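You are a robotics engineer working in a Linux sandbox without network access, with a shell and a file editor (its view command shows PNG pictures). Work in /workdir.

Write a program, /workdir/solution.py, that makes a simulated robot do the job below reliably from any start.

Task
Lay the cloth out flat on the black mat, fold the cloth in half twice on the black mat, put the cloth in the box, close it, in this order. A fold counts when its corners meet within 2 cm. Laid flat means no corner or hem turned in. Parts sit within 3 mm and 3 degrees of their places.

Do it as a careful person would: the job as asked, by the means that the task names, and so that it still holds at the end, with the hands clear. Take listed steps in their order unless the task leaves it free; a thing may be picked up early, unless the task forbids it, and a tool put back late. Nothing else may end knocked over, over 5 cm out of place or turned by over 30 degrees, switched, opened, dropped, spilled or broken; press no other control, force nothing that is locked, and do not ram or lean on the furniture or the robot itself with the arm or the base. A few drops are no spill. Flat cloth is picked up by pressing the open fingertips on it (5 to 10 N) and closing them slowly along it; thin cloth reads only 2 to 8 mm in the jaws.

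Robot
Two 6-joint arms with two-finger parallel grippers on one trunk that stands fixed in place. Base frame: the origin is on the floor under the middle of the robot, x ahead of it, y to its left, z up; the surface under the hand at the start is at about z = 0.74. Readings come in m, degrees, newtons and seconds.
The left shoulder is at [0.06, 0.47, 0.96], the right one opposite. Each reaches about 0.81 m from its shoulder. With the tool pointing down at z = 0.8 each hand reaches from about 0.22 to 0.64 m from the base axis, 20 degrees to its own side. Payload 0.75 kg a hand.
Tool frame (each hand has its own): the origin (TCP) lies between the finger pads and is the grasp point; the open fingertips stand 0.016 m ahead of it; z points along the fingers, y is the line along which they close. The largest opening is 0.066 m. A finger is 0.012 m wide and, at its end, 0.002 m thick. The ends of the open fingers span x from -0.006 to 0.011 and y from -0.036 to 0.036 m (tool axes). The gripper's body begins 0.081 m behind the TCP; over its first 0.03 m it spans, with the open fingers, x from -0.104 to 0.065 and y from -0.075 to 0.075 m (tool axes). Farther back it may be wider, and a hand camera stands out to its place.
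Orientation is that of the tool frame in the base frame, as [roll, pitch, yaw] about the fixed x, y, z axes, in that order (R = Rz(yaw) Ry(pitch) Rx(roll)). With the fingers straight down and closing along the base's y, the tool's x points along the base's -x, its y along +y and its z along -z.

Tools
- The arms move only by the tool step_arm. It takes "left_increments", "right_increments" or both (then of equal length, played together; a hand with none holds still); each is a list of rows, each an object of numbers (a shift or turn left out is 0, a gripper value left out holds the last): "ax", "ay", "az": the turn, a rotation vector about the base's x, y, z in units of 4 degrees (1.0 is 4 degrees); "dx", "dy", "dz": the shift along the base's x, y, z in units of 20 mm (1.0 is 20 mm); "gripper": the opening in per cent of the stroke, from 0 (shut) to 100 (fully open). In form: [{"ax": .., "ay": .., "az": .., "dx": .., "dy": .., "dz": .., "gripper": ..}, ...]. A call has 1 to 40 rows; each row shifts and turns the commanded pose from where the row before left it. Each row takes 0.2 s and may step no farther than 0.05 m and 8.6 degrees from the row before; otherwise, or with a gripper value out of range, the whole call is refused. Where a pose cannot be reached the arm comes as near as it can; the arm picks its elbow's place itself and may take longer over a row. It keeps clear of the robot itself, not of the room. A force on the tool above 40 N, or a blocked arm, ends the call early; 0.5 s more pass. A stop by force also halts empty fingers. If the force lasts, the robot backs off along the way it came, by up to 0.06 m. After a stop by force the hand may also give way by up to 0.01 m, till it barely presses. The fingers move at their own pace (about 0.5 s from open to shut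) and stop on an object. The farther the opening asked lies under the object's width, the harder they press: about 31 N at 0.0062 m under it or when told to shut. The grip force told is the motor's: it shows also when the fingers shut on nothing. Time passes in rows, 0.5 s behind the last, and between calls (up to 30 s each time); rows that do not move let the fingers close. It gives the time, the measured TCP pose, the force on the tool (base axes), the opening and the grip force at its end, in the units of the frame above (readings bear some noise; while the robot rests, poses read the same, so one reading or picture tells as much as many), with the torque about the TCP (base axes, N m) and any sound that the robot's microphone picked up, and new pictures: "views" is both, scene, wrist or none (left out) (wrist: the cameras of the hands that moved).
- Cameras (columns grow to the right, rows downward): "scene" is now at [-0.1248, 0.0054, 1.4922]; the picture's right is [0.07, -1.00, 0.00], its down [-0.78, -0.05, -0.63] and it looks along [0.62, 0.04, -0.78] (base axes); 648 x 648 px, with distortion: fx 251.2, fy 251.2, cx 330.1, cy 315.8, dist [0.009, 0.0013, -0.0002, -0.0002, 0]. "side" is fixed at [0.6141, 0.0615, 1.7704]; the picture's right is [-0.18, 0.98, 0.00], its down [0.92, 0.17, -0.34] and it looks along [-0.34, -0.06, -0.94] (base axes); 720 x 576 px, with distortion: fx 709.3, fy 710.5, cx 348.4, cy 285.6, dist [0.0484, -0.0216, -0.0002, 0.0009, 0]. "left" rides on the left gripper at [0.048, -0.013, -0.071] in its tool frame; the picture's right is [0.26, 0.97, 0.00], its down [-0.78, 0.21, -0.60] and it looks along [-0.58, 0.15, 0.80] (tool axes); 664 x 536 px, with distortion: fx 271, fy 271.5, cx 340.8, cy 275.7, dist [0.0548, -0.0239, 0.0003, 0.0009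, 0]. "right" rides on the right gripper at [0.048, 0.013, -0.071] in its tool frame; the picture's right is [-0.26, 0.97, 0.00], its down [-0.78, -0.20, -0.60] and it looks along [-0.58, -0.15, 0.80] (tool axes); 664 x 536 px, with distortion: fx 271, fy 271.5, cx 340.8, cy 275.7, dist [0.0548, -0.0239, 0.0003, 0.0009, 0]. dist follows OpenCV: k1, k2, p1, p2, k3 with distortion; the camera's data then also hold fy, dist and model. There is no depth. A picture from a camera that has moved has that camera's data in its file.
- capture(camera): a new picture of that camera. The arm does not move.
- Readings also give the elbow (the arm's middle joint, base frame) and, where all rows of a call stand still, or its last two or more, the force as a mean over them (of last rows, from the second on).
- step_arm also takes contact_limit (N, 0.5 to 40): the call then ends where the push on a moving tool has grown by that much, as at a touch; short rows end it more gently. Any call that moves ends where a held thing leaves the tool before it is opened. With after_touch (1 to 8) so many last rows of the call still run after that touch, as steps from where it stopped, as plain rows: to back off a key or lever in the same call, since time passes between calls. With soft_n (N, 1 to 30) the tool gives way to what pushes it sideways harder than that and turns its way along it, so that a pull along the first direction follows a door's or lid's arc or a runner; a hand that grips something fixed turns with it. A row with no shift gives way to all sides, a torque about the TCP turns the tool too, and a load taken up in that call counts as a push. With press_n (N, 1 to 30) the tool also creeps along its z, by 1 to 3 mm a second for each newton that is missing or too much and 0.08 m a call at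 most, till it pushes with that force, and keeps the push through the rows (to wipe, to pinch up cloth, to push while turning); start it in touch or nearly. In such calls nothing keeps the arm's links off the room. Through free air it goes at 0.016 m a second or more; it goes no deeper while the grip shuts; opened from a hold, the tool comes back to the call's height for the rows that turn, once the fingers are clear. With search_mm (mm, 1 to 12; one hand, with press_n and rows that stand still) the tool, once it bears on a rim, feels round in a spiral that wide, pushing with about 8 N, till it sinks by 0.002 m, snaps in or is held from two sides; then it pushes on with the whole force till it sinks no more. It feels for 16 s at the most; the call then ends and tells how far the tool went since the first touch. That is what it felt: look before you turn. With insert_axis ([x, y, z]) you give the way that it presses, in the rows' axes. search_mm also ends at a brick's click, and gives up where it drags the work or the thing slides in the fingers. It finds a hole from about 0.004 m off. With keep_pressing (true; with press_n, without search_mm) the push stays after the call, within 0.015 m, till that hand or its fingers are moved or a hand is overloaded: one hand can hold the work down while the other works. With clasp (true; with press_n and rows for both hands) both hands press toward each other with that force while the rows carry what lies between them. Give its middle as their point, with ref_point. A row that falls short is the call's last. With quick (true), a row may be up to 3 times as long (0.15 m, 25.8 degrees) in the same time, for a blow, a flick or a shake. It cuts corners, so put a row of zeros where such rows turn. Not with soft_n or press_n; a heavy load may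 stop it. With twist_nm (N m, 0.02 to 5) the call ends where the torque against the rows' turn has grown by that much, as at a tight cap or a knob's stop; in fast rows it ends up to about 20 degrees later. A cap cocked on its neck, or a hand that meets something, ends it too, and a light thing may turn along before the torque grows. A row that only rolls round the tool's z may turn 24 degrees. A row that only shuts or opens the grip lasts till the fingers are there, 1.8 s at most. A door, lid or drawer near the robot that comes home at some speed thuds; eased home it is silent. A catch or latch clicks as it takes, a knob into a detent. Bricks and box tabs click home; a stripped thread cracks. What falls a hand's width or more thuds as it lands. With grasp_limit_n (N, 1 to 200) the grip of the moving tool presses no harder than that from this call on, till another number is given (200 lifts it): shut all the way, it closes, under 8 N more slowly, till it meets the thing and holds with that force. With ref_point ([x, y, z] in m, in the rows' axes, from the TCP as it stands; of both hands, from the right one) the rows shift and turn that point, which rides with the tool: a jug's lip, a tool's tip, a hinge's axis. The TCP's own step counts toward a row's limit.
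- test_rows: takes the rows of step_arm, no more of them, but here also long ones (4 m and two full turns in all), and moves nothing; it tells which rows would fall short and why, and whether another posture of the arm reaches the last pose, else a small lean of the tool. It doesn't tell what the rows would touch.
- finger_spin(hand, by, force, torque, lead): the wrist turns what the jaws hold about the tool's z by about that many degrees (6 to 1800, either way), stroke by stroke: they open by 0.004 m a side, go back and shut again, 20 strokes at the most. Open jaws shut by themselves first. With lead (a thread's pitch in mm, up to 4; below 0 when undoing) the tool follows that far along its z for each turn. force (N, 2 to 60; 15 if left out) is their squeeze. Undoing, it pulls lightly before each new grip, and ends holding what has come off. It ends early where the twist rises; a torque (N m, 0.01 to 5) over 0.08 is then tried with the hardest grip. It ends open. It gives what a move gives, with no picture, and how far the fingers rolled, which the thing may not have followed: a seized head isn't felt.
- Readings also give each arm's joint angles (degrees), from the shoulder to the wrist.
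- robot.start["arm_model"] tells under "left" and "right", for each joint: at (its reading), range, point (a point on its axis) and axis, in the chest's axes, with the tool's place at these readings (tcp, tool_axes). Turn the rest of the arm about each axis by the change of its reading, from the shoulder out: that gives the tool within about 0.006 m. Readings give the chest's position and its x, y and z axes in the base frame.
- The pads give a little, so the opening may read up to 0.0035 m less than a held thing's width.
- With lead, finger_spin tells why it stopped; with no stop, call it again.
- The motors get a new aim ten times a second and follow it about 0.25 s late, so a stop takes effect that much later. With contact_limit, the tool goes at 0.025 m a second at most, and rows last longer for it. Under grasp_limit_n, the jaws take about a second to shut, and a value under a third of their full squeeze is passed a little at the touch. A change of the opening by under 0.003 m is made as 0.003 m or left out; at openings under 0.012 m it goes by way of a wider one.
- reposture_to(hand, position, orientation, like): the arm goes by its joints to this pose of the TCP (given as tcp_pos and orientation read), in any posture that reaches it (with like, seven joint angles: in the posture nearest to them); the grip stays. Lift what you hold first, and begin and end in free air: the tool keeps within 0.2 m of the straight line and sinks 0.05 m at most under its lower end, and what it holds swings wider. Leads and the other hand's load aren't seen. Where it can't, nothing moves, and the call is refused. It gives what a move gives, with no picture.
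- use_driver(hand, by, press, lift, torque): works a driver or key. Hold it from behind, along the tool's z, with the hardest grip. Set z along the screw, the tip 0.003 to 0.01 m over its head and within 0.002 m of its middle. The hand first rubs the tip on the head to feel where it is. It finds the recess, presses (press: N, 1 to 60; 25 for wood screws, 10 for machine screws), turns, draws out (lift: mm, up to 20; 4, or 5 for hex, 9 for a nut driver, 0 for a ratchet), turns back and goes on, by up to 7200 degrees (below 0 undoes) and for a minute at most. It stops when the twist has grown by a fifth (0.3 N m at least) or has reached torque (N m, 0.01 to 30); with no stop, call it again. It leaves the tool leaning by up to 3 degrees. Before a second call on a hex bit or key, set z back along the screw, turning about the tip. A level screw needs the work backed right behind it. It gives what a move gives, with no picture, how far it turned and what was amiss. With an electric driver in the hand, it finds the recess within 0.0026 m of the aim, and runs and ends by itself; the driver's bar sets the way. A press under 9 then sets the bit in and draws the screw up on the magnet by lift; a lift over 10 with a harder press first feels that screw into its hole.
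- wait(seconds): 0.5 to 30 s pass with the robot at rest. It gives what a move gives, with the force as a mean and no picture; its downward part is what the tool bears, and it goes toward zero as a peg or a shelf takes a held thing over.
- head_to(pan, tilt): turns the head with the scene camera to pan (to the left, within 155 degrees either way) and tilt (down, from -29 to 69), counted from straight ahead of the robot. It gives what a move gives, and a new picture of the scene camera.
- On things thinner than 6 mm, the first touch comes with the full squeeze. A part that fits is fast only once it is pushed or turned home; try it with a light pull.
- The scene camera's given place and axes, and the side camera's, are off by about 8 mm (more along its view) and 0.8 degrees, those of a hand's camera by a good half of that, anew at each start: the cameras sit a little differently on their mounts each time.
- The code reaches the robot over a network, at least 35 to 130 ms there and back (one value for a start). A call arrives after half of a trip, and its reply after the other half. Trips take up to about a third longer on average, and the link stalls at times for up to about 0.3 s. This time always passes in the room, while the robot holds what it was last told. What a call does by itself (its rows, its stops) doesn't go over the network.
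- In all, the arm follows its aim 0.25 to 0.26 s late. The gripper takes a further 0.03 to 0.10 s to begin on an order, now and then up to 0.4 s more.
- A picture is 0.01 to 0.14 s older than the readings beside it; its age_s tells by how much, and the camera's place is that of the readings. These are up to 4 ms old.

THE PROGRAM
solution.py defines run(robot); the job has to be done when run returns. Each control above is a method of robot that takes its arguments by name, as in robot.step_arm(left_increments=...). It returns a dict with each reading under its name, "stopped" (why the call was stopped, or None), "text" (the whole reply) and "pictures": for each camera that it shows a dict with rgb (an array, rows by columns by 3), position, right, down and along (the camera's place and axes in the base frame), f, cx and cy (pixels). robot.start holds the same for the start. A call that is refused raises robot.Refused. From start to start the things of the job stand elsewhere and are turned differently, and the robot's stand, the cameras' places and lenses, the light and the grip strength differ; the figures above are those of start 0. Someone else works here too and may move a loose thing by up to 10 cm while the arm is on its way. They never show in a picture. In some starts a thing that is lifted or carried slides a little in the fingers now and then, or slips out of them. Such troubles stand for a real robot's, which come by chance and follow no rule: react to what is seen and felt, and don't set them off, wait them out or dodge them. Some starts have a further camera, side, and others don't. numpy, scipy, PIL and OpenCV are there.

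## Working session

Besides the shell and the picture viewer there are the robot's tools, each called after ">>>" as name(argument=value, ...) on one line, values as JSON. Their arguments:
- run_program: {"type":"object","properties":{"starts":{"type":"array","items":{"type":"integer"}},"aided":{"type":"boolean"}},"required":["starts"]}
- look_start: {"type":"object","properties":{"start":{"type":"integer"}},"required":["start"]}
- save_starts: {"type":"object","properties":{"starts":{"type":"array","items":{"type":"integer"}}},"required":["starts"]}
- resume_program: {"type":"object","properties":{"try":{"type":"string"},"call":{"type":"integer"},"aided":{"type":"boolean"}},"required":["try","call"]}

Start 0 reads:
time: 0.0
left_tcp_pos: [0.2629, 0.1231, 1.0907]
left_orientation: [179.5, -0.2, -180.0]
left_wrist_force: [0.1, -0.3, 0.6]
left_wrist_torque: [-0.01, 0.0, 0.0]
left_opening: 0.066
left_grip_force: 0.0
left_joint angles: [59.7, 9.3, 0.0, 72.3, -0.1, 99.0, 59.7]
left_elbow: [0.114, 0.3768, 1.2458]
right_tcp_pos: [0.2758, -0.0897, 1.0738]
right_orientation: [-179.4, -0.4, -180.0]
right_wrist_force: [-0.5, 0.8, 0.5]
right_wrist_torque: [0.07, -0.02, 0.0]
right_opening: 0.066
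right_grip_force: 0.0
right_joint angles: [60.4, 16.7, 0.0, 65.1, 0.0, 99.0, 60.3]
right_elbow: [0.131, -0.3461, 1.23]
chest position: [0.0001, -0.0, 0.9599]
chest axes: [[1.0, -0.0002, 0.0], [0.0002, 1.0, 0.0], [0.0, 0.0, 1.0]]
head pan, tilt: [3.8, 51.3]
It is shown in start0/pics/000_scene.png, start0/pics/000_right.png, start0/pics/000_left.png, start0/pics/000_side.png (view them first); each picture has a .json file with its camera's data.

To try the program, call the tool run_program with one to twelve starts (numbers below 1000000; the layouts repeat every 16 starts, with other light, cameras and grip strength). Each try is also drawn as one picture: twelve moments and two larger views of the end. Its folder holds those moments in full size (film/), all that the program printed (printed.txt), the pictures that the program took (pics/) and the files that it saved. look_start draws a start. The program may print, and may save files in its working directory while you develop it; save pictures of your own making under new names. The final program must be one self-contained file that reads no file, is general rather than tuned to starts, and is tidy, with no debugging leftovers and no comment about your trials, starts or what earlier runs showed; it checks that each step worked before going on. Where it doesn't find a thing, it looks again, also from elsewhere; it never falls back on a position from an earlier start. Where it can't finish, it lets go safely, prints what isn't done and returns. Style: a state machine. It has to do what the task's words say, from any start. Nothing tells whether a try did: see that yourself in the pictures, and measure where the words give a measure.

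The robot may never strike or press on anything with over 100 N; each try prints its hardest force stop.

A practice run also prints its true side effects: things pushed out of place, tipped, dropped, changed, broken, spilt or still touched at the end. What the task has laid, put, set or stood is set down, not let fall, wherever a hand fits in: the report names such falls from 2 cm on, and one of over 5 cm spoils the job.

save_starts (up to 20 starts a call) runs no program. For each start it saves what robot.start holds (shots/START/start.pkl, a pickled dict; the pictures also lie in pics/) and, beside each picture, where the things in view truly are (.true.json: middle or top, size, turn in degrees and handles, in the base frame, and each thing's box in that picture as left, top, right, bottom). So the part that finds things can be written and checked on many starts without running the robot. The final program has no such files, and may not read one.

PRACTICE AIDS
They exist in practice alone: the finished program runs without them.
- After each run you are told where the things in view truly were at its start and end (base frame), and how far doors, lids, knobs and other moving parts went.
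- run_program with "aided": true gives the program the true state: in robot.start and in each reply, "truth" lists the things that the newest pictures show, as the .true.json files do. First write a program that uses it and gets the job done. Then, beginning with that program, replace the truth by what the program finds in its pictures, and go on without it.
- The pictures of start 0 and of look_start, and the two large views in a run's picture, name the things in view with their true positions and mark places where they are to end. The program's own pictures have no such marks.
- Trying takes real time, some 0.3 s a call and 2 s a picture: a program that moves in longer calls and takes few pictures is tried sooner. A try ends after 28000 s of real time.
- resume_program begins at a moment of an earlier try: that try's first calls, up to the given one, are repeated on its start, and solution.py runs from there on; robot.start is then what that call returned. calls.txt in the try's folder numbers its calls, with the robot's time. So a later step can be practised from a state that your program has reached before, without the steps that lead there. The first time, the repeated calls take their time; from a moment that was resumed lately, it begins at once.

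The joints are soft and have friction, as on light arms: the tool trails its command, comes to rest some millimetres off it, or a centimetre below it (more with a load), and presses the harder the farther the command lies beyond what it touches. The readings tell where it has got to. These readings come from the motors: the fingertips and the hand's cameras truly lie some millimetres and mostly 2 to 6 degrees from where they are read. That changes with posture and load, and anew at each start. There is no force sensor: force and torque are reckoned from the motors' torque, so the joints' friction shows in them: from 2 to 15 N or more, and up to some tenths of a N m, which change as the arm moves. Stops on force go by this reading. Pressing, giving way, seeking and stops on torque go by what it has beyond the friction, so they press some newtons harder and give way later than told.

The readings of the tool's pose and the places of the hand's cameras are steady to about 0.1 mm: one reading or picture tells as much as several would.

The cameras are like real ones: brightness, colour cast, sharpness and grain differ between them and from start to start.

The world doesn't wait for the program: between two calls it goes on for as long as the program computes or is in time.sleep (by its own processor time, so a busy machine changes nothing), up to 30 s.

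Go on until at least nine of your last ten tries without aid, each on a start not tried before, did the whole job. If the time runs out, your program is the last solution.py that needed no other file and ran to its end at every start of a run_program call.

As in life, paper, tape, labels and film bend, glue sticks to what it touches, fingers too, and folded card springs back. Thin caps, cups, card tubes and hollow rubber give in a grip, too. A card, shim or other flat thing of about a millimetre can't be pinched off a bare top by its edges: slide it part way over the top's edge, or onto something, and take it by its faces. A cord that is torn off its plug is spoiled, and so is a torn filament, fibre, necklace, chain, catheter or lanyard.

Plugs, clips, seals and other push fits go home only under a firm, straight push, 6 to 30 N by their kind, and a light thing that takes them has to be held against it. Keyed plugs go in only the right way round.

```bash
cd /workdir; ls -laR . | head -60; nproc; free -g; python3 -c "import numpy, scipy, cv2, PIL, sys; print(sys.version, numpy.__version__, scipy.__version__, cv2.__version__)"
```

```text
.:
total 16
drwxr-xr-x  4 agent agent 4096 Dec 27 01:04 .
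drwxr-xr-x 22 root  root  4096 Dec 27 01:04 ..
drwxr-xr-x  2 agent agent 4096 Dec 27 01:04 pics
drwxr-xr-x  3 agent agent 4096 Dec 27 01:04 start0

./pics:
total 8
drwxr-xr-x 2 agent agent 4096 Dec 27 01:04 .
drwxr-xr-x 4 agent agent 4096 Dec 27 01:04 ..

./start0:
total 12
drwxr-xr-x 3 agent agent 4096 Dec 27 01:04 .
drwxr-xr-x 4 agent agent 4096 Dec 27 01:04 ..
drwxr-xr-x 2 agent agent 4096 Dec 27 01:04 pics

./start0/pics:
total 1856
drwxr-xr-x 2 agent agent   4096 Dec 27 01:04 .
drwxr-xr-x 3 agent agent   4096 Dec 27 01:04 ..
-rw-r--r-- 1 agent agent    275 Jan  1  1970 000_left.json
-rw-r--r-- 1 agent agent 463440 Jan  1  1970 000_left.png
-rw-r--r-- 1 agent agent    279 Jan  1  1970 000_right.json
-rw-r--r-- 1 agent agent 345880 Jan  1  1970 000_right.png
-rw-r--r-- 1 agent agent    277 Jan  1  1970 000_scene.json
-rw-r--r-- 1 agent agent 491902 Jan  1  1970 000_scene.png
-rw-r--r-- 1 agent agent    277 Jan  1  1970 000_side.json
-rw-r--r-- 1 agent agent 562810 Jan  1  1970 000_side.png
2
               total        used        free      shared  buff/cache   available
Mem:               3           0           3           0           0           3
Swap:              0           0           0
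3.13.15 (main, Aug  5 2026, 12:25:43) [GCC 15.3.0] 2.3.5 1.16.1 4.12.0
```

View /workdir/start0/pics/000_scene.png

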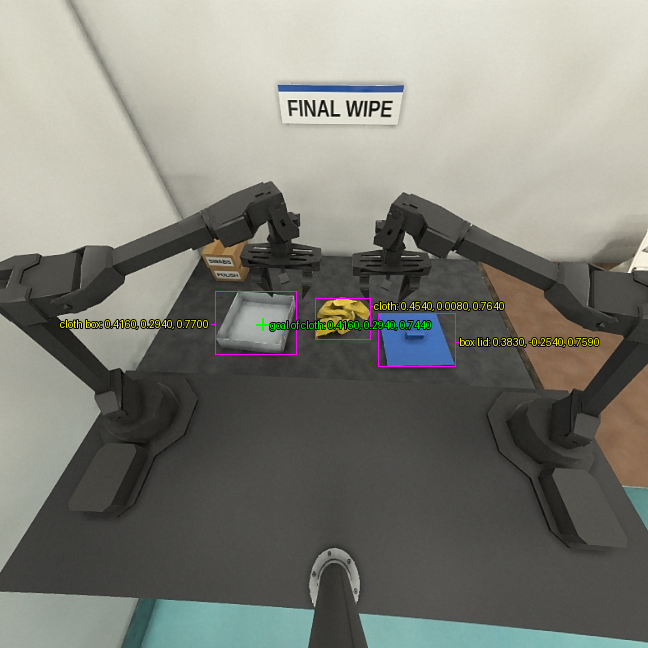

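View /workdir/start0/pics/000_side.png

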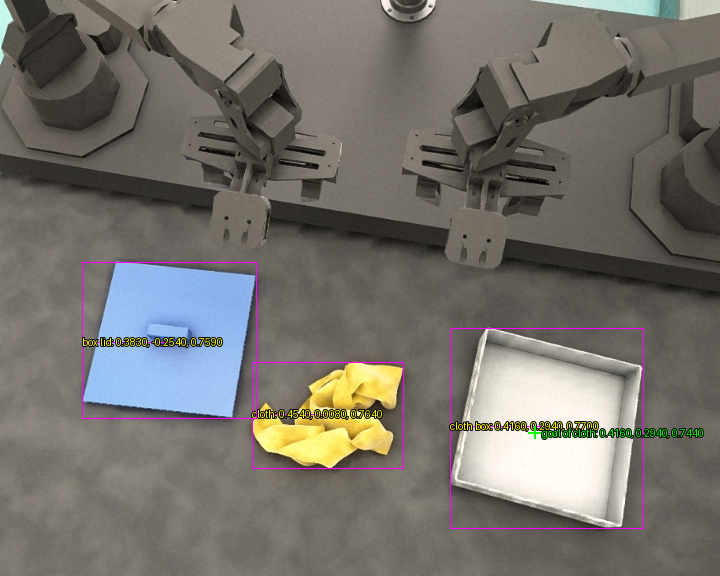

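View /workdir/start0/pics/000_left.png

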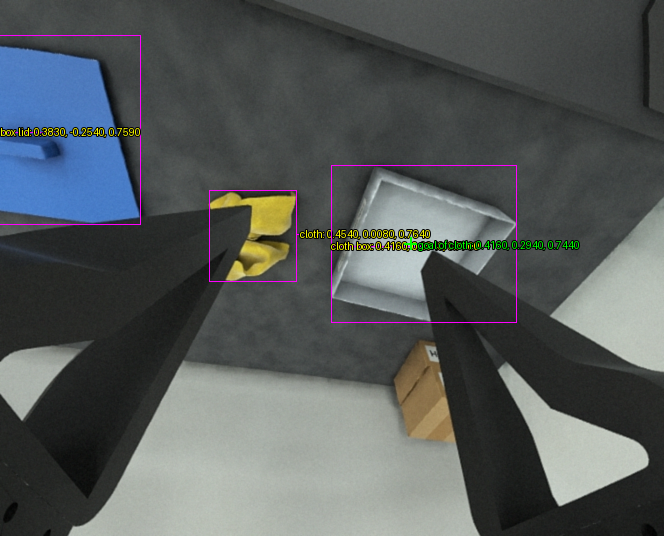

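View /workdir/start0/pics/000_right.png

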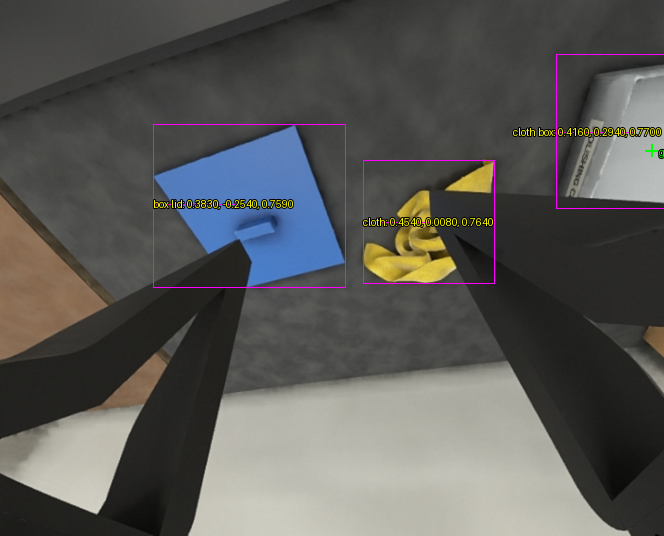

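>>> save_starts(starts=[0,1,2,3,4,5,6,7,8,9,10,11,12,13,14,15])

```text
shots/0: start.pkl, pics/000_scene.true.json, pics/000_right.true.json, pics/000_left.true.json, pics/000_side.true.json
shots/1: start.pkl, pics/000_scene.true.json, pics/000_right.true.json, pics/000_left.true.json, pics/000_side.true.json
shots/2: start.pkl, pics/000_scene.true.json, pics/000_right.true.json, pics/000_left.true.json, pics/000_side.true.json
shots/3: start.pkl, pics/000_scene.true.json, pics/000_right.true.json, pics/000_left.true.json, pics/000_side.true.json
shots/4: start.pkl, pics/000_scene.true.json, pics/000_right.true.json, pics/000_left.true.json, pics/000_side.true.json
shots/5: start.pkl, pics/000_scene.true.json, pics/000_right.true.json, pics/000_left.true.json, pics/000_side.true.json
shots/6: start.pkl, pics/000_scene.true.json, pics/000_right.true.json, pics/000_left.true.json, pics/000_side.true.json
shots/7: start.pkl, pics/000_scene.true.json, pics/000_right.true.json, pics/000_left.true.json, pics/000_side.true.json
shots/8: start.pkl, pics/000_scene.true.json, pics/000_right.true.json, pics/000_left.true.json, pics/000_side.true.json
shots/9: start.pkl, pics/000_scene.true.json, pics/000_right.true.json, pics/000_left.true.json, pics/000_side.true.json
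shots/10: start.pkl, pics/000_scene.true.json, pics/000_right.true.json, pics/000_left.true.json, pics/000_side.true.json
shots/11: start.pkl, pics/000_scene.true.json, pics/000_right.true.json, pics/000_left.true.json, pics/000_side.true.json
shots/12: start.pkl, pics/000_scene.true.json, pics/000_right.true.json, pics/000_left.true.json, pics/000_side.true.json
shots/13: start.pkl, pics/000_scene.true.json, pics/000_right.true.json, pics/000_left.true.json, pics/000_side.true.json
shots/14: start.pkl, pics/000_scene.true.json, pics/000_right.true.json, pics/000_left.true.json, pics/000_side.true.json
shots/15: start.pkl, pics/000_scene.true.json, pics/000_right.true.json, pics/000_left.true.json, pics/000_side.true.json
```

```bash
cd /workdir; cat start0/pics/*.json; ls -R shots | head -50
```

```text
{"position": [0.2151, 0.1083, 1.163], "right": [-0.2561, 0.9665, 0.0097], "down": [0.7779, 0.2001, 0.5958], "along": [0.5739, 0.1602, -0.8031], "f": 271.0, "cx": 340.8, "cy": 275.7, "fy": 271.5, "dist": [0.0548, -0.0239, 0.0003, 0.0009, 0], "model": "radial", "age_s": 0.026}{"position": [0.2282, -0.0766, 1.1446], "right": [0.2552, 0.9668, -0.0122], "down": [0.7798, -0.1983, 0.5938], "along": [0.5717, -0.1611, -0.8045], "f": 271.0, "cx": 340.8, "cy": 275.7, "fy": 271.5, "dist": [0.0548, -0.0239, 0.0003, 0.0009, 0], "model": "radial", "age_s": 0.019}{"position": [-0.1248, 0.0054, 1.4922], "right": [0.0655, -0.9979, 0.0], "down": [-0.7789, -0.0511, -0.6251], "along": [0.6238, 0.0409, -0.7805], "f": 251.2, "cx": 330.1, "cy": 315.8, "fy": 251.2, "dist": [0.009, 0.0013, -0.0002, -0.0002, 0], "model": "radial", "age_s": 0.022}{"position": [0.6141, 0.0615, 1.7704], "right": [-0.1848, 0.9828, 0.0], "down": [0.9236, 0.1737, -0.3416], "along": [-0.3358, -0.0631, -0.9398], "f": 709.3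, "cx": 348.4, "cy": 285.6, "fy": 710.5, "dist": [0.0484, -0.0216, -0.0002, 0.0009, 0], "model": "radial", "age_s": 0.051}shots:
0
1
10
11
12
13
14
15
2
3
4
5
6
7
8
9

shots/0:
pics
start.pkl

shots/0/pics:
000_left.json
000_left.png
000_left.true.json
000_right.json
000_right.png
000_right.true.json
000_scene.json
000_scene.png
000_scene.true.json
000_side.json
000_side.png
000_side.true.json

shots/1:
pics
start.pkl

shots/1/pics:
000_left.json
000_left.png
000_left.true.json
000_right.json
000_right.png
000_right.true.json
000_scene.json
000_scene.png
000_scene.true.json
```

```bash
cd /workdir; cat shots/0/pics/000_scene.true.json; echo; python3 -c "
import pickle
d=pickle.load(open('shots/0/start.pkl','rb'))
for k,v in d.items():
    if k=='pictures':
        for c,p in v.items(): print(c,{a:(b if a!='rgb' else b.shape) for a,b in p.items()})
    else: print(repr(k),repr(v))
"
python3 - <<'E'
import json
for s in range(16):
    t=json.load(open(f'/workdir/shots/{s}/pics/000_scene.true.json'))
    print(s)
    for o in (t if isinstance(t,list) else t.get('things',t)): print('   ',o)
E
```

```text
{"time_s": 0.0, "things": [{"name": "cloth", "centre": [0.454, 0.008, 0.764], "corners": [[0.519, -0.08, 0.764], [0.493, 0.087, 0.741], [0.369, 0.089, 0.752], [0.468, -0.101, 0.752]], "top_z": 0.809, "own_corners": [[0.368, 0.081, 0.741], [0.45, -0.004, 0.741], [0.454, -0.095, 0.751], [0.493, 0.087, 0.741]], "lies_open": 0.21, "box": [315, 298, 370, 339]}, {"name": "box", "top": [0.416, 0.294, 0.744], "size": [0.206, 0.206], "yaw": -4.0}, {"name": "cloth box", "centre": [0.416, 0.294, 0.77], "size": [0.216, 0.216, 0.06], "yaw": -4.0, "tilt": 0, "foot_top_z": [0.74, 0.8], "box": [215, 291, 296, 354]}, {"name": "box lid", "centre": [0.383, -0.254, 0.759], "size": [0.216, 0.216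, 0.039], "yaw": 94.0, "tilt": 0, "foot_top_z": [0.74, 0.779], "box": [378, 313, 455, 366]}]}
'stopped' None
'text' 'time: 0.0\nleft_tcp_pos: [0.2629, 0.1231, 1.0907]\nleft_orientation: [179.5, -0.2, -180.0]\nleft_wrist_force: [0.1, -0.3, 0.6]\nleft_wrist_torque: [-0.01, 0.0, 0.0]\nleft_opening: 0.066\nleft_grip_force: 0.0\nleft_joint angles: [59.7, 9.3, 0.0, 72.3, -0.1, 99.0, 59.7]\nleft_elbow: [0.114, 0.3768, 1.2458]\nright_tcp_pos: [0.2758, -0.0897, 1.0738]\nright_orientation: [-179.4, -0.4, -180.0]\nright_wrist_force: [-0.5, 0.8, 0.5]\nright_wrist_torque: [0.07, -0.02, 0.0]\nright_opening: 0.066\nright_grip_force: 0.0\nright_joint angles: [60.4, 16.7, 0.0, 65.1, 0.0, 99.0, 60.3]\nright_elbow: [0.131, -0.3461, 1.23]\nchest position: [0.0001, -0.0, 0.9599]\nchest axes: [[1.0, -0.0002, 0.0], [0.0002, 1.0, 0.0], [0.0, 0.0, 1.0]]\nhead pan, tilt: [3.8, 51.3]'
'time' 0.0
'left_tcp_pos' [0.2629, 0.1231, 1.0907]
'left_orientation' [179.5, -0.2, -180.0]
'left_wrist_force' [0.1, -0.3, 0.6]
'left_wrist_torque' [-0.01, 0.0, 0.0]
'left_opening' 0.066
'left_grip_force' 0.0
'left_joint angles' [59.7, 9.3, 0.0, 72.3, -0.1, 99.0, 59.7]
'left_elbow' [0.114, 0.3768, 1.2458]
'right_tcp_pos' [0.2758, -0.0897, 1.0738]
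'right_orientation' [-179.4, -0.4, -180.0]
'right_wrist_force' [-0.5, 0.8, 0.5]
'right_wrist_torque' [0.07, -0.02, 0.0]
'right_opening' 0.066
'right_grip_force' 0.0
'right_joint angles' [60.4, 16.7, 0.0, 65.1, 0.0, 99.0, 60.3]
'right_elbow' [0.131, -0.3461, 1.23]
'chest position' [0.0001, -0.0, 0.9599]
'chest axes' [[1.0, -0.0002, 0.0], [0.0002, 1.0, 0.0], [0.0, 0.0, 1.0]]
'head pan, tilt' [3.8, 51.3]
scene {'position': array([-0.1248,  0.0054,  1.4922]), 'right': array([ 0.0655, -0.9979,  0.    ]), 'down': array([-0.7789, -0.0511, -0.6251]), 'along': array([ 0.6238,  0.0409, -0.7805]), 'f': 251.2, 'cx': 330.1, 'cy': 315.8, 'fy': 251.2, 'dist': array([ 0.009 ,  0.0013, -0.0002, -0.0002,  0.    ]), 'model': 'radial', 'age_s': 0.022, 'rgb': (648, 648, 3)}
right {'position': array([ 0.2282, -0.0766,  1.1446]), 'right': array([ 0.2552,  0.9668, -0.0122]), 'down': array([ 0.7798, -0.1983,  0.5938]), 'along': array([ 0.5717, -0.1611, -0.8045]), 'f': 271.0, 'cx': 340.8, 'cy': 275.7, 'fy': 271.5, 'dist': array([ 0.0548, -0.0239,  0.0003,  0.0009,  0.    ]), 'model': 'radial', 'age_s': 0.019, 'rgb': (536, 664, 3)}
left {'position': array([0.2151, 0.1083, 1.163 ]), 'right': array([-0.2561,  0.9665,  0.0097]), 'down': array([0.7779, 0.2001, 0.5958]), 'along': array([ 0.5739,  0.1602, -0.8031]), 'f': 271.0, 'cx': 340.8, 'cy': 275.7, 'fy': 271.5, 'dist': array([ 0.0548, -0.0239,  0.0003,  0.0009,  0.    ]), 'model': 'radial', 'age_s': 0.026, 'rgb': (536, 664, 3)}
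side {'position': array([0.6141, 0.0615, 1.7704]), 'right': array([-0.1848,  0.9828,  0.    ]), 'down': array([ 0.9236,  0.1737, -0.3416]), 'along': array([-0.3358, -0.0631, -0.9398]), 'f': 709.3, 'cx': 348.4, 'cy': 285.6, 'fy': 710.5, 'dist': array([ 0.0484, -0.0216, -0.0002,  0.0009,  0.    ]), 'model': 'radial', 'age_s': 0.051, 'rgb': (576, 720, 3)}
'arm_model' {'left': {'at': [59.72, 9.27, 0.0, 72.27, -0.07, 99.04, 59.7], 'range': [[-175.0, 175.0], [-104.0, 70.0], [0.0, 0.0], [2.0, 178.0], [-175.0, 175.0], [-105.0, 126.0], [-175.0, 175.0]], 'point': [[0.06, 0.47, -0.048], [0.06, 0.47, 0.0], [0.06, 0.47, 0.0], [0.114, 0.3775, 0.2865], [0.2137, 0.2067, 0.3159], [0.2636, 0.1213, 0.3306], [0.2632, 0.1222, 0.2259]], 'axis': [[0.0, 0.0, -1.0], [0.8636, 0.5042, 0.0], [0.0, 0.0, 0.0], [0.8636, 0.5042, 0.0], [-0.4987, 0.8542, -0.1471], [0.8635, 0.5043, 0.0011], [0.0042, -0.0094, 0.9999]], 'slides': [False, False, False, False, False, False, False], 'tcp': [0.2628, 0.1231, 0.1309], 'tool_axes': [[-1.0, -0.0006, 0.0034], [-0.0005, 1.0, 0.0094], [-0.0034, 0.0094, -1.0]]}, 'right': {'at': [60.41, 16.66, 0.0, 65.07, 0.04, 99.01, 60.31], 'range': [[-175.0, 175.0], [-104.0, 70.0], [0.0, 0.0], [2.0, 178.0], [-175.0, 175.0], [-105.0, 126.0], [-175.0, 175.0]], 'point': [[0.06, -0.47, -0.0481], [0.06, -0.47, 0.0], [0.06, -0.47, 0.0], [0.1306, -0.3456, 0.2703], [0.2284, -0.1735, 0.2991], [0.2772, -0.0874, 0.3135], [0.2765, -0.0886, 0.2088]], 'axis': [[0.0, 0.0, 1.0], [-0.8696, 0.4938, 0.0], [0.0, 0.0, 0.0], [-0.8696, 0.4938, 0.0], [0.4887, 0.8605, 0.1439], [-0.8696, 0.4937, 0.0007], [-0.007, -0.0109, -0.9999]], 'slides': [False, False, False, False, False, False, False], 'tcp': [0.2759, -0.0896, 0.1138], 'tool_axes': [[-1.0, -0.001, 0.0062], [-0.0011, 0.9999, -0.0109], [-0.0062, -0.0109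, -0.9999]]}}
0
    {'name': 'cloth', 'centre': [0.454, 0.008, 0.764], 'corners': [[0.519, -0.08, 0.764], [0.493, 0.087, 0.741], [0.369, 0.089, 0.752], [0.468, -0.101, 0.752]], 'top_z': 0.809, 'own_corners': [[0.368, 0.081, 0.741], [0.45, -0.004, 0.741], [0.454, -0.095, 0.751], [0.493, 0.087, 0.741]], 'lies_open': 0.21, 'box': [315, 298, 370, 339]}
    {'name': 'box', 'top': [0.416, 0.294, 0.744], 'size': [0.206, 0.206], 'yaw': -4.0}
    {'name': 'cloth box', 'centre': [0.416, 0.294, 0.77], 'size': [0.216, 0.216, 0.06], 'yaw': -4.0, 'tilt': 0, 'foot_top_z': [0.74, 0.8], 'box': [215, 291, 296, 354]}
    {'name': 'box lid', 'centre': [0.383, -0.254, 0.759], 'size': [0.216, 0.216, 0.039], 'yaw': 94.0, 'tilt': 0, 'foot_top_z': [0.74, 0.779], 'box': [378, 313, 455, 366]}
1
    {'name': 'cloth', 'centre': [0.428, 0.006, 0.763], 'corners': [[0.461, -0.112, 0.758], [0.507, 0.082, 0.741], [0.342, 0.072, 0.741], [0.429, -0.097, 0.741]], 'top_z': 0.808, 'own_corners': [[0.342, 0.072, 0.741], [0.4, -0.017, 0.741], [0.429, -0.097, 0.741], [0.507, 0.082, 0.741]], 'lies_open': 0.2, 'box': [315, 330, 372, 373]}
    {'name': 'black mat', 'top': [0.483, 0.03, 0.74], 'size': [1.24, 0.68], 'yaw': -90.0}
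    {'name': 'box', 'top': [0.466, 0.338, 0.744], 'size': [0.206, 0.206], 'yaw': 126.0}
    {'name': 'cloth box', 'centre': [0.466, 0.338, 0.77], 'size': [0.216, 0.216, 0.06], 'yaw': 126.0, 'tilt': 0, 'foot_top_z': [0.74, 0.8], 'box': [206, 301, 288, 375]}
    {'name': 'box lid', 'centre': [0.364, -0.271, 0.759], 'size': [0.216, 0.216, 0.039], 'yaw': 175.0, 'tilt': 0, 'foot_top_z': [0.74, 0.779], 'box': [389, 340, 464, 405]}
2
    {'name': 'cloth', 'centre': [0.479, -0.072, 0.762], 'corners': [[0.56, -0.149, 0.746], [0.57, -0.007, 0.741], [0.406, 0.023, 0.741], [0.454, -0.16, 0.751]], 'top_z': 0.802, 'own_corners': [[0.406, 0.023, 0.741], [0.457, -0.075, 0.741], [0.454, -0.16, 0.751], [0.57, -0.007, 0.741]], 'lies_open': 0.27, 'box': [326, 258, 383, 304]}
    {'name': 'black mat', 'top': [0.483, -0.02, 0.74], 'size': [1.24, 0.68], 'yaw': -90.0}
    {'name': 'box', 'top': [0.41, 0.277, 0.744], 'size': [0.206, 0.206], 'yaw': -42.0}
    {'name': 'cloth box', 'centre': [0.41, 0.277, 0.77], 'size': [0.216, 0.216, 0.06], 'yaw': -42.0, 'tilt': 0, 'foot_top_z': [0.74, 0.8], 'box': [204, 264, 297, 342]}
    {'name': 'box lid', 'centre': [0.352, -0.35, 0.759], 'size': [0.216, 0.216, 0.039], 'yaw': -7.0, 'tilt': 0, 'foot_top_z': [0.74, 0.779], 'box': [403, 287, 476, 347]}
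3
    {'name': 'cloth', 'centre': [0.488, -0.063, 0.765], 'corners': [[0.588, 0.008, 0.741], [0.411, 0.026, 0.75], [0.469, -0.171, 0.741], [0.538, -0.134, 0.752]], 'top_z': 0.808, 'own_corners': [[0.409, 0.015, 0.741], [0.475, -0.07, 0.741], [0.469, -0.171, 0.741], [0.588, 0.008, 0.741]], 'lies_open': 0.22, 'box': [321, 274, 374, 313]}
    {'name': 'black mat', 'top': [0.533, -0.02, 0.74], 'size': [1.24, 0.68], 'yaw': -90.0}
    {'name': 'box', 'top': [0.421, 0.308, 0.744], 'size': [0.206, 0.206], 'yaw': -88.0}
    {'name': 'cloth box', 'centre': [0.421, 0.308, 0.77], 'size': [0.216, 0.216, 0.06], 'yaw': -88.0, 'tilt': 0, 'foot_top_z': [0.74, 0.8], 'box': [205, 280, 278, 338]}
    {'name': 'box lid', 'centre': [0.482, -0.359, 0.759], 'size': [0.216, 0.216, 0.039], 'yaw': -97.0, 'tilt': 0, 'foot_top_z': [0.74, 0.779], 'box': [391, 273, 453, 321]}
4
    {'name': 'cloth', 'centre': [0.455, -0.025, 0.768], 'corners': [[0.533, 0.056, 0.75], [0.396, 0.062, 0.741], [0.417, -0.122, 0.741], [0.493, -0.095, 0.768]], 'top_z': 0.811, 'own_corners': [[0.396, 0.062, 0.741], [0.44, -0.027, 0.741], [0.417, -0.122, 0.741], [0.533, 0.056, 0.75]], 'lies_open': 0.18, 'box': [311, 308, 382, 354]}
    {'name': 'black mat', 'top': [0.483, 0.03, 0.74], 'size': [1.24, 0.68], 'yaw': -90.0}
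    {'name': 'box', 'top': [0.463, 0.39, 0.744], 'size': [0.206, 0.206], 'yaw': -78.0}
    {'name': 'cloth box', 'centre': [0.463, 0.39, 0.77], 'size': [0.216, 0.216, 0.06], 'yaw': -78.0, 'tilt': 0, 'foot_top_z': [0.74, 0.8], 'box': [149, 289, 240, 370]}
    {'name': 'box lid', 'centre': [0.455, -0.331, 0.759], 'size': [0.216, 0.216, 0.039], 'yaw': 24.0, 'tilt': 0, 'foot_top_z': [0.74, 0.779], 'box': [396, 299, 503, 378]}
5
    {'name': 'cloth', 'centre': [0.526, 0.017, 0.761], 'corners': [[0.643, -0.009, 0.752], [0.446, 0.11, 0.749], [0.448, 0.026, 0.753], [0.564, -0.085, 0.745]], 'top_z': 0.799, 'own_corners': [[0.444, 0.099, 0.741], [0.504, -0.003, 0.741], [0.536, -0.06, 0.77], [0.565, 0.101, 0.741]], 'lies_open': 0.25, 'box': [307, 234, 361, 279]}
    {'name': 'black mat', 'top': [0.533, 0.03, 0.74], 'size': [1.24, 0.68], 'yaw': -90.0}
    {'name': 'box', 'top': [0.509, 0.263, 0.744], 'size': [0.206, 0.206], 'yaw': 47.0}
    {'name': 'cloth box', 'centre': [0.509, 0.263, 0.77], 'size': [0.216, 0.216, 0.06], 'yaw': 47.0, 'tilt': 0, 'foot_top_z': [0.74, 0.8], 'box': [222, 226, 308, 298]}
    {'name': 'box lid', 'centre': [0.595, -0.219, 0.759], 'size': [0.216, 0.216, 0.039], 'yaw': -91.0, 'tilt': 0, 'foot_top_z': [0.74, 0.779], 'box': [367, 228, 428, 271]}
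    {'name': 'head body', 'centre': [0.447, -1.04, 0.776], 'size': [0.036, 0.036, 0.056], 'yaw': -90.0, 'tilt': 0, 'foot_top_z': [0.748, 0.804], 'box': [634, 271, 658, 285]}
6
    {'name': 'cloth', 'centre': [0.406, -0.037, 0.765], 'corners': [[0.48, -0.093, 0.75], [0.406, 0.057, 0.763], [0.328, 0.036, 0.741], [0.419, -0.141, 0.741]], 'top_z': 0.805, 'own_corners': [[0.328, 0.036, 0.741], [0.4, -0.056, 0.741], [0.419, -0.141, 0.741], [0.401, 0.059, 0.749]], 'lies_open': 0.19, 'box': [305, 240, 371, 287]}
    {'name': 'black mat', 'top': [0.533, -0.02, 0.74], 'size': [1.24, 0.68], 'yaw': -90.0}
    {'name': 'box', 'top': [0.395, 0.281, 0.744], 'size': [0.206, 0.206], 'yaw': 45.0}
    {'name': 'cloth box', 'centre': [0.395, 0.281, 0.77], 'size': [0.216, 0.216, 0.06], 'yaw': 45.0, 'tilt': 0, 'foot_top_z': [0.74, 0.8], 'box': [172, 218, 282, 314]}
    {'name': 'box lid', 'centre': [0.475, -0.324, 0.759], 'size': [0.216, 0.216, 0.039], 'yaw': -81.0, 'tilt': 0, 'foot_top_z': [0.74, 0.779], 'box': [387, 215, 475, 277]}
7
    {'name': 'cloth', 'centre': [0.44, -0.002, 0.765], 'corners': [[0.533, 0.049, 0.755], [0.347, 0.058, 0.743], [0.374, -0.021, 0.754], [0.513, -0.066, 0.754]], 'top_z': 0.813, 'own_corners': [[0.339, 0.046, 0.741], [0.424, -0.017, 0.741], [0.452, -0.08, 0.758], [0.436, 0.087, 0.741]], 'lies_open': 0.22, 'box': [295, 303, 346, 362]}
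    {'name': 'black mat', 'top': [0.483, -0.02, 0.74], 'size': [1.24, 0.68], 'yaw': -90.0}
    {'name': 'box', 'top': [0.452, 0.231, 0.744], 'size': [0.206, 0.206], 'yaw': 157.0}
    {'name': 'cloth box', 'centre': [0.452, 0.231, 0.77], 'size': [0.216, 0.216, 0.06], 'yaw': 157.0, 'tilt': 0, 'foot_top_z': [0.74, 0.8], 'box': [195, 293, 295, 372]}
    {'name': 'box lid', 'centre': [0.443, -0.403, 0.759], 'size': [0.216, 0.216, 0.039], 'yaw': -180.0, 'tilt': 0, 'foot_top_z': [0.74, 0.779], 'box': [406, 303, 492, 358]}
8
    {'name': 'cloth', 'centre': [0.515, 0.004, 0.765], 'corners': [[0.583, -0.056, 0.751], [0.594, 0.062, 0.754], [0.417, 0.065, 0.741], [0.447, -0.022, 0.76]], 'top_z': 0.819, 'own_corners': [[0.417, 0.065, 0.741], [0.496, -0.016, 0.741], [0.524, -0.073, 0.741], [0.528, 0.066, 0.741]], 'lies_open': 0.2, 'box': [312, 230, 354, 278]}
    {'name': 'black mat', 'top': [0.533, -0.02, 0.74], 'size': [1.24, 0.68], 'yaw': -90.0}
    {'name': 'box', 'top': [0.467, 0.376, 0.744], 'size': [0.206, 0.206], 'yaw': -169.0}
    {'name': 'cloth box', 'centre': [0.467, 0.376, 0.77], 'size': [0.216, 0.216, 0.06], 'yaw': -169.0, 'tilt': 0, 'foot_top_z': [0.74, 0.8], 'box': [183, 227, 259, 295]}
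    {'name': 'box lid', 'centre': [0.484, -0.312, 0.759], 'size': [0.216, 0.216, 0.039], 'yaw': 31.0, 'tilt': 0, 'foot_top_z': [0.74, 0.779], 'box': [380, 230, 468, 296]}
9
    {'name': 'cloth', 'centre': [0.506, -0.022, 0.766], 'corners': [[0.589, -0.01, 0.773], [0.44, 0.044, 0.744], [0.406, 0.018, 0.741], [0.524, -0.122, 0.742]], 'top_z': 0.804, 'own_corners': [[0.406, 0.018, 0.741], [0.491, -0.04, 0.741], [0.524, -0.122, 0.742], [0.525, 0.037, 0.741]], 'lies_open': 0.2, 'box': [304, 237, 358, 292]}
    {'name': 'black mat', 'top': [0.583, -0.02, 0.74], 'size': [1.24, 0.68], 'yaw': -90.0}
    {'name': 'box', 'top': [0.535, 0.232, 0.744], 'size': [0.206, 0.206], 'yaw': -21.0}
    {'name': 'cloth box', 'centre': [0.535, 0.232, 0.77], 'size': [0.216, 0.216, 0.06], 'yaw': -21.0, 'tilt': 0, 'foot_top_z': [0.74, 0.8], 'box': [192, 219, 291, 296]}
    {'name': 'box lid', 'centre': [0.549, -0.302, 0.759], 'size': [0.216, 0.216, 0.039], 'yaw': 18.0, 'tilt': 0, 'foot_top_z': [0.74, 0.779], 'box': [369, 222, 462, 287]}
10
    {'name': 'cloth', 'centre': [0.473, 0.01, 0.764], 'corners': [[0.551, 0.067, 0.748], [0.418, 0.096, 0.746], [0.4, -0.008, 0.768], [0.501, -0.101, 0.743]], 'top_z': 0.807, 'own_corners': [[0.381, 0.072, 0.741], [0.45, 0.002, 0.741], [0.474, -0.088, 0.741], [0.546, 0.041, 0.741]], 'lies_open': 0.19, 'box': [297, 303, 360, 358]}
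    {'name': 'black mat', 'top': [0.583, 0.03, 0.74], 'size': [1.24, 0.68], 'yaw': -90.0}
    {'name': 'box', 'top': [0.569, 0.252, 0.744], 'size': [0.206, 0.206], 'yaw': 179.0}
    {'name': 'cloth box', 'centre': [0.569, 0.252, 0.77], 'size': [0.216, 0.216, 0.06], 'yaw': 179.0, 'tilt': 0, 'foot_top_z': [0.74, 0.8], 'box': [209, 280, 291, 337]}
    {'name': 'box lid', 'centre': [0.537, -0.27, 0.759], 'size': [0.216, 0.216, 0.039], 'yaw': 130.0, 'tilt': 0, 'foot_top_z': [0.74, 0.779], 'box': [365, 288, 458, 358]}
11
    {'name': 'cloth', 'centre': [0.476, -0.015, 0.764], 'corners': [[0.559, -0.06, 0.741], [0.505, 0.093, 0.741], [0.371, 0.04, 0.752], [0.422, -0.066, 0.744]], 'top_z': 0.814, 'own_corners': [[0.372, 0.032, 0.741], [0.456, -0.036, 0.741], [0.482, -0.082, 0.741], [0.505, 0.093, 0.741]], 'lies_open': 0.23, 'box': [302, 306, 352, 360]}
    {'name': 'black mat', 'top': [0.483, -0.02, 0.74], 'size': [1.24, 0.68], 'yaw': -90.0}
    {'name': 'box', 'top': [0.379, 0.293, 0.744], 'size': [0.206, 0.206], 'yaw': 126.0}
    {'name': 'cloth box', 'centre': [0.379, 0.293, 0.77], 'size': [0.216, 0.216, 0.06], 'yaw': 126.0, 'tilt': 0, 'foot_top_z': [0.74, 0.8], 'box': [189, 313, 284, 402]}
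    {'name': 'box lid', 'centre': [0.376, -0.417, 0.759], 'size': [0.216, 0.216, 0.039], 'yaw': 22.0, 'tilt': 0, 'foot_top_z': [0.74, 0.779], 'box': [407, 322, 504, 395]}
12
    {'name': 'cloth', 'centre': [0.523, 0.007, 0.763], 'corners': [[0.6, -0.05, 0.752], [0.562, 0.111, 0.755], [0.438, 0.077, 0.741], [0.509, -0.085, 0.743]], 'top_z': 0.803, 'own_corners': [[0.438, 0.077, 0.741], [0.51, -0.01, 0.741], [0.509, -0.085, 0.743], [0.551, 0.115, 0.746]], 'lies_open': 0.19, 'box': [287, 236, 352, 283]}
    {'name': 'black mat', 'top': [0.583, -0.02, 0.74], 'size': [1.24, 0.68], 'yaw': -90.0}
    {'name': 'box', 'top': [0.458, 0.263, 0.744], 'size': [0.206, 0.206], 'yaw': 119.0}
    {'name': 'cloth box', 'centre': [0.458, 0.263, 0.77], 'size': [0.216, 0.216, 0.06], 'yaw': 119.0, 'tilt': 0, 'foot_top_z': [0.74, 0.8], 'box': [181, 228, 284, 320]}
    {'name': 'box lid', 'centre': [0.53, -0.327, 0.759], 'size': [0.216, 0.216, 0.039], 'yaw': 142.0, 'tilt': 0, 'foot_top_z': [0.74, 0.779], 'box': [381, 225, 476, 297]}
13
    {'name': 'cloth', 'centre': [0.499, -0.037, 0.764], 'corners': [[0.566, -0.114, 0.751], [0.538, 0.042, 0.741], [0.409, 0.034, 0.741], [0.505, -0.149, 0.741]], 'top_z': 0.807, 'own_corners': [[0.409, 0.034, 0.741], [0.478, -0.05, 0.741], [0.505, -0.149, 0.741], [0.538, 0.042, 0.741]], 'lies_open': 0.21, 'box': [307, 274, 363, 320]}
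    {'name': 'black mat', 'top': [0.533, -0.02, 0.74], 'size': [1.24, 0.68], 'yaw': -90.0}
    {'name': 'box', 'top': [0.517, 0.269, 0.744], 'size': [0.206, 0.206], 'yaw': -167.0}
    {'name': 'cloth box', 'centre': [0.517, 0.269, 0.77], 'size': [0.216, 0.216, 0.06], 'yaw': -167.0, 'tilt': 0, 'foot_top_z': [0.74, 0.8], 'box': [206, 268, 279, 328]}
    {'name': 'box lid', 'centre': [0.633, -0.274, 0.759], 'size': [0.216, 0.216, 0.039], 'yaw': 101.0, 'tilt': 0, 'foot_top_z': [0.74, 0.779], 'box': [358, 260, 428, 295]}
14
    {'name': 'cloth', 'centre': [0.495, -0.039, 0.762], 'corners': [[0.585, -0.132, 0.756], [0.592, 0.008, 0.753], [0.4, 0.038, 0.742], [0.443, -0.1, 0.746]], 'top_z': 0.805, 'own_corners': [[0.399, 0.024, 0.741], [0.472, -0.065, 0.741], [0.528, -0.14, 0.775], [0.517, 0.042, 0.741]], 'lies_open': 0.28, 'box': [319, 222, 383, 282]}
    {'name': 'black mat', 'top': [0.483, -0.02, 0.74], 'size': [1.24, 0.68], 'yaw': -90.0}
    {'name': 'box', 'top': [0.548, 0.22, 0.744], 'size': [0.206, 0.206], 'yaw': -100.0}
    {'name': 'cloth box', 'centre': [0.548, 0.22, 0.77], 'size': [0.216, 0.216, 0.06], 'yaw': -100.0, 'tilt': 0, 'foot_top_z': [0.74, 0.8], 'box': [207, 197, 303, 275]}
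    {'name': 'box lid', 'centre': [0.342, -0.361, 0.759], 'size': [0.216, 0.216, 0.039], 'yaw': -68.0, 'tilt': 0, 'foot_top_z': [0.74, 0.779], 'box': [415, 257, 532, 340]}
15
    {'name': 'cloth', 'centre': [0.48, -0.114, 0.761], 'corners': [[0.567, -0.204, 0.749], [0.56, -0.027, 0.741], [0.397, -0.029, 0.741], [0.476, -0.209, 0.741]], 'top_z': 0.809, 'own_corners': [[0.397, -0.029, 0.741], [0.457, -0.128, 0.741], [0.476, -0.209, 0.741], [0.56, -0.027, 0.741]], 'lies_open': 0.29, 'box': [326, 271, 380, 319]}
    {'name': 'black mat', 'top': [0.533, -0.02, 0.74], 'size': [1.24, 0.68], 'yaw': -90.0}
    {'name': 'box', 'top': [0.533, 0.288, 0.744], 'size': [0.206, 0.206], 'yaw': -71.0}
    {'name': 'cloth box', 'centre': [0.533, 0.288, 0.77], 'size': [0.216, 0.216, 0.06], 'yaw': -71.0, 'tilt': 0, 'foot_top_z': [0.74, 0.8], 'box': [204, 261, 277, 322]}
    {'name': 'box lid', 'centre': [0.378, -0.357, 0.759], 'size': [0.216, 0.216, 0.039], 'yaw': -40.0, 'tilt': 0, 'foot_top_z': [0.74, 0.779], 'box': [380, 286, 465, 358]}
```

```bash
cd /workdir; mkdir -p dev view; python3 - <<'E'
import cv2,numpy as np
for cam,sz in (('side',(480,384)),('scene',None)):
    ims=[]
    for s in range(16):
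        im=cv2.imread(f'shots/{s}/pics/000_{cam}.png')
        if cam=='scene': im=cv2.resize(im[150:450,130:530],(480,360))
        else: im=cv2.resize(im,sz)
        cv2.putText(im,str(s),(5,25),0,0.9,(0,0,255),2)
        ims.append(im)
    cv2.imwrite(f'view/all_{cam}.png',np.vstack([np.hstack(ims[i*4:i*4+4]) for i in range(4)]))
E
```

```text
(no output)
```

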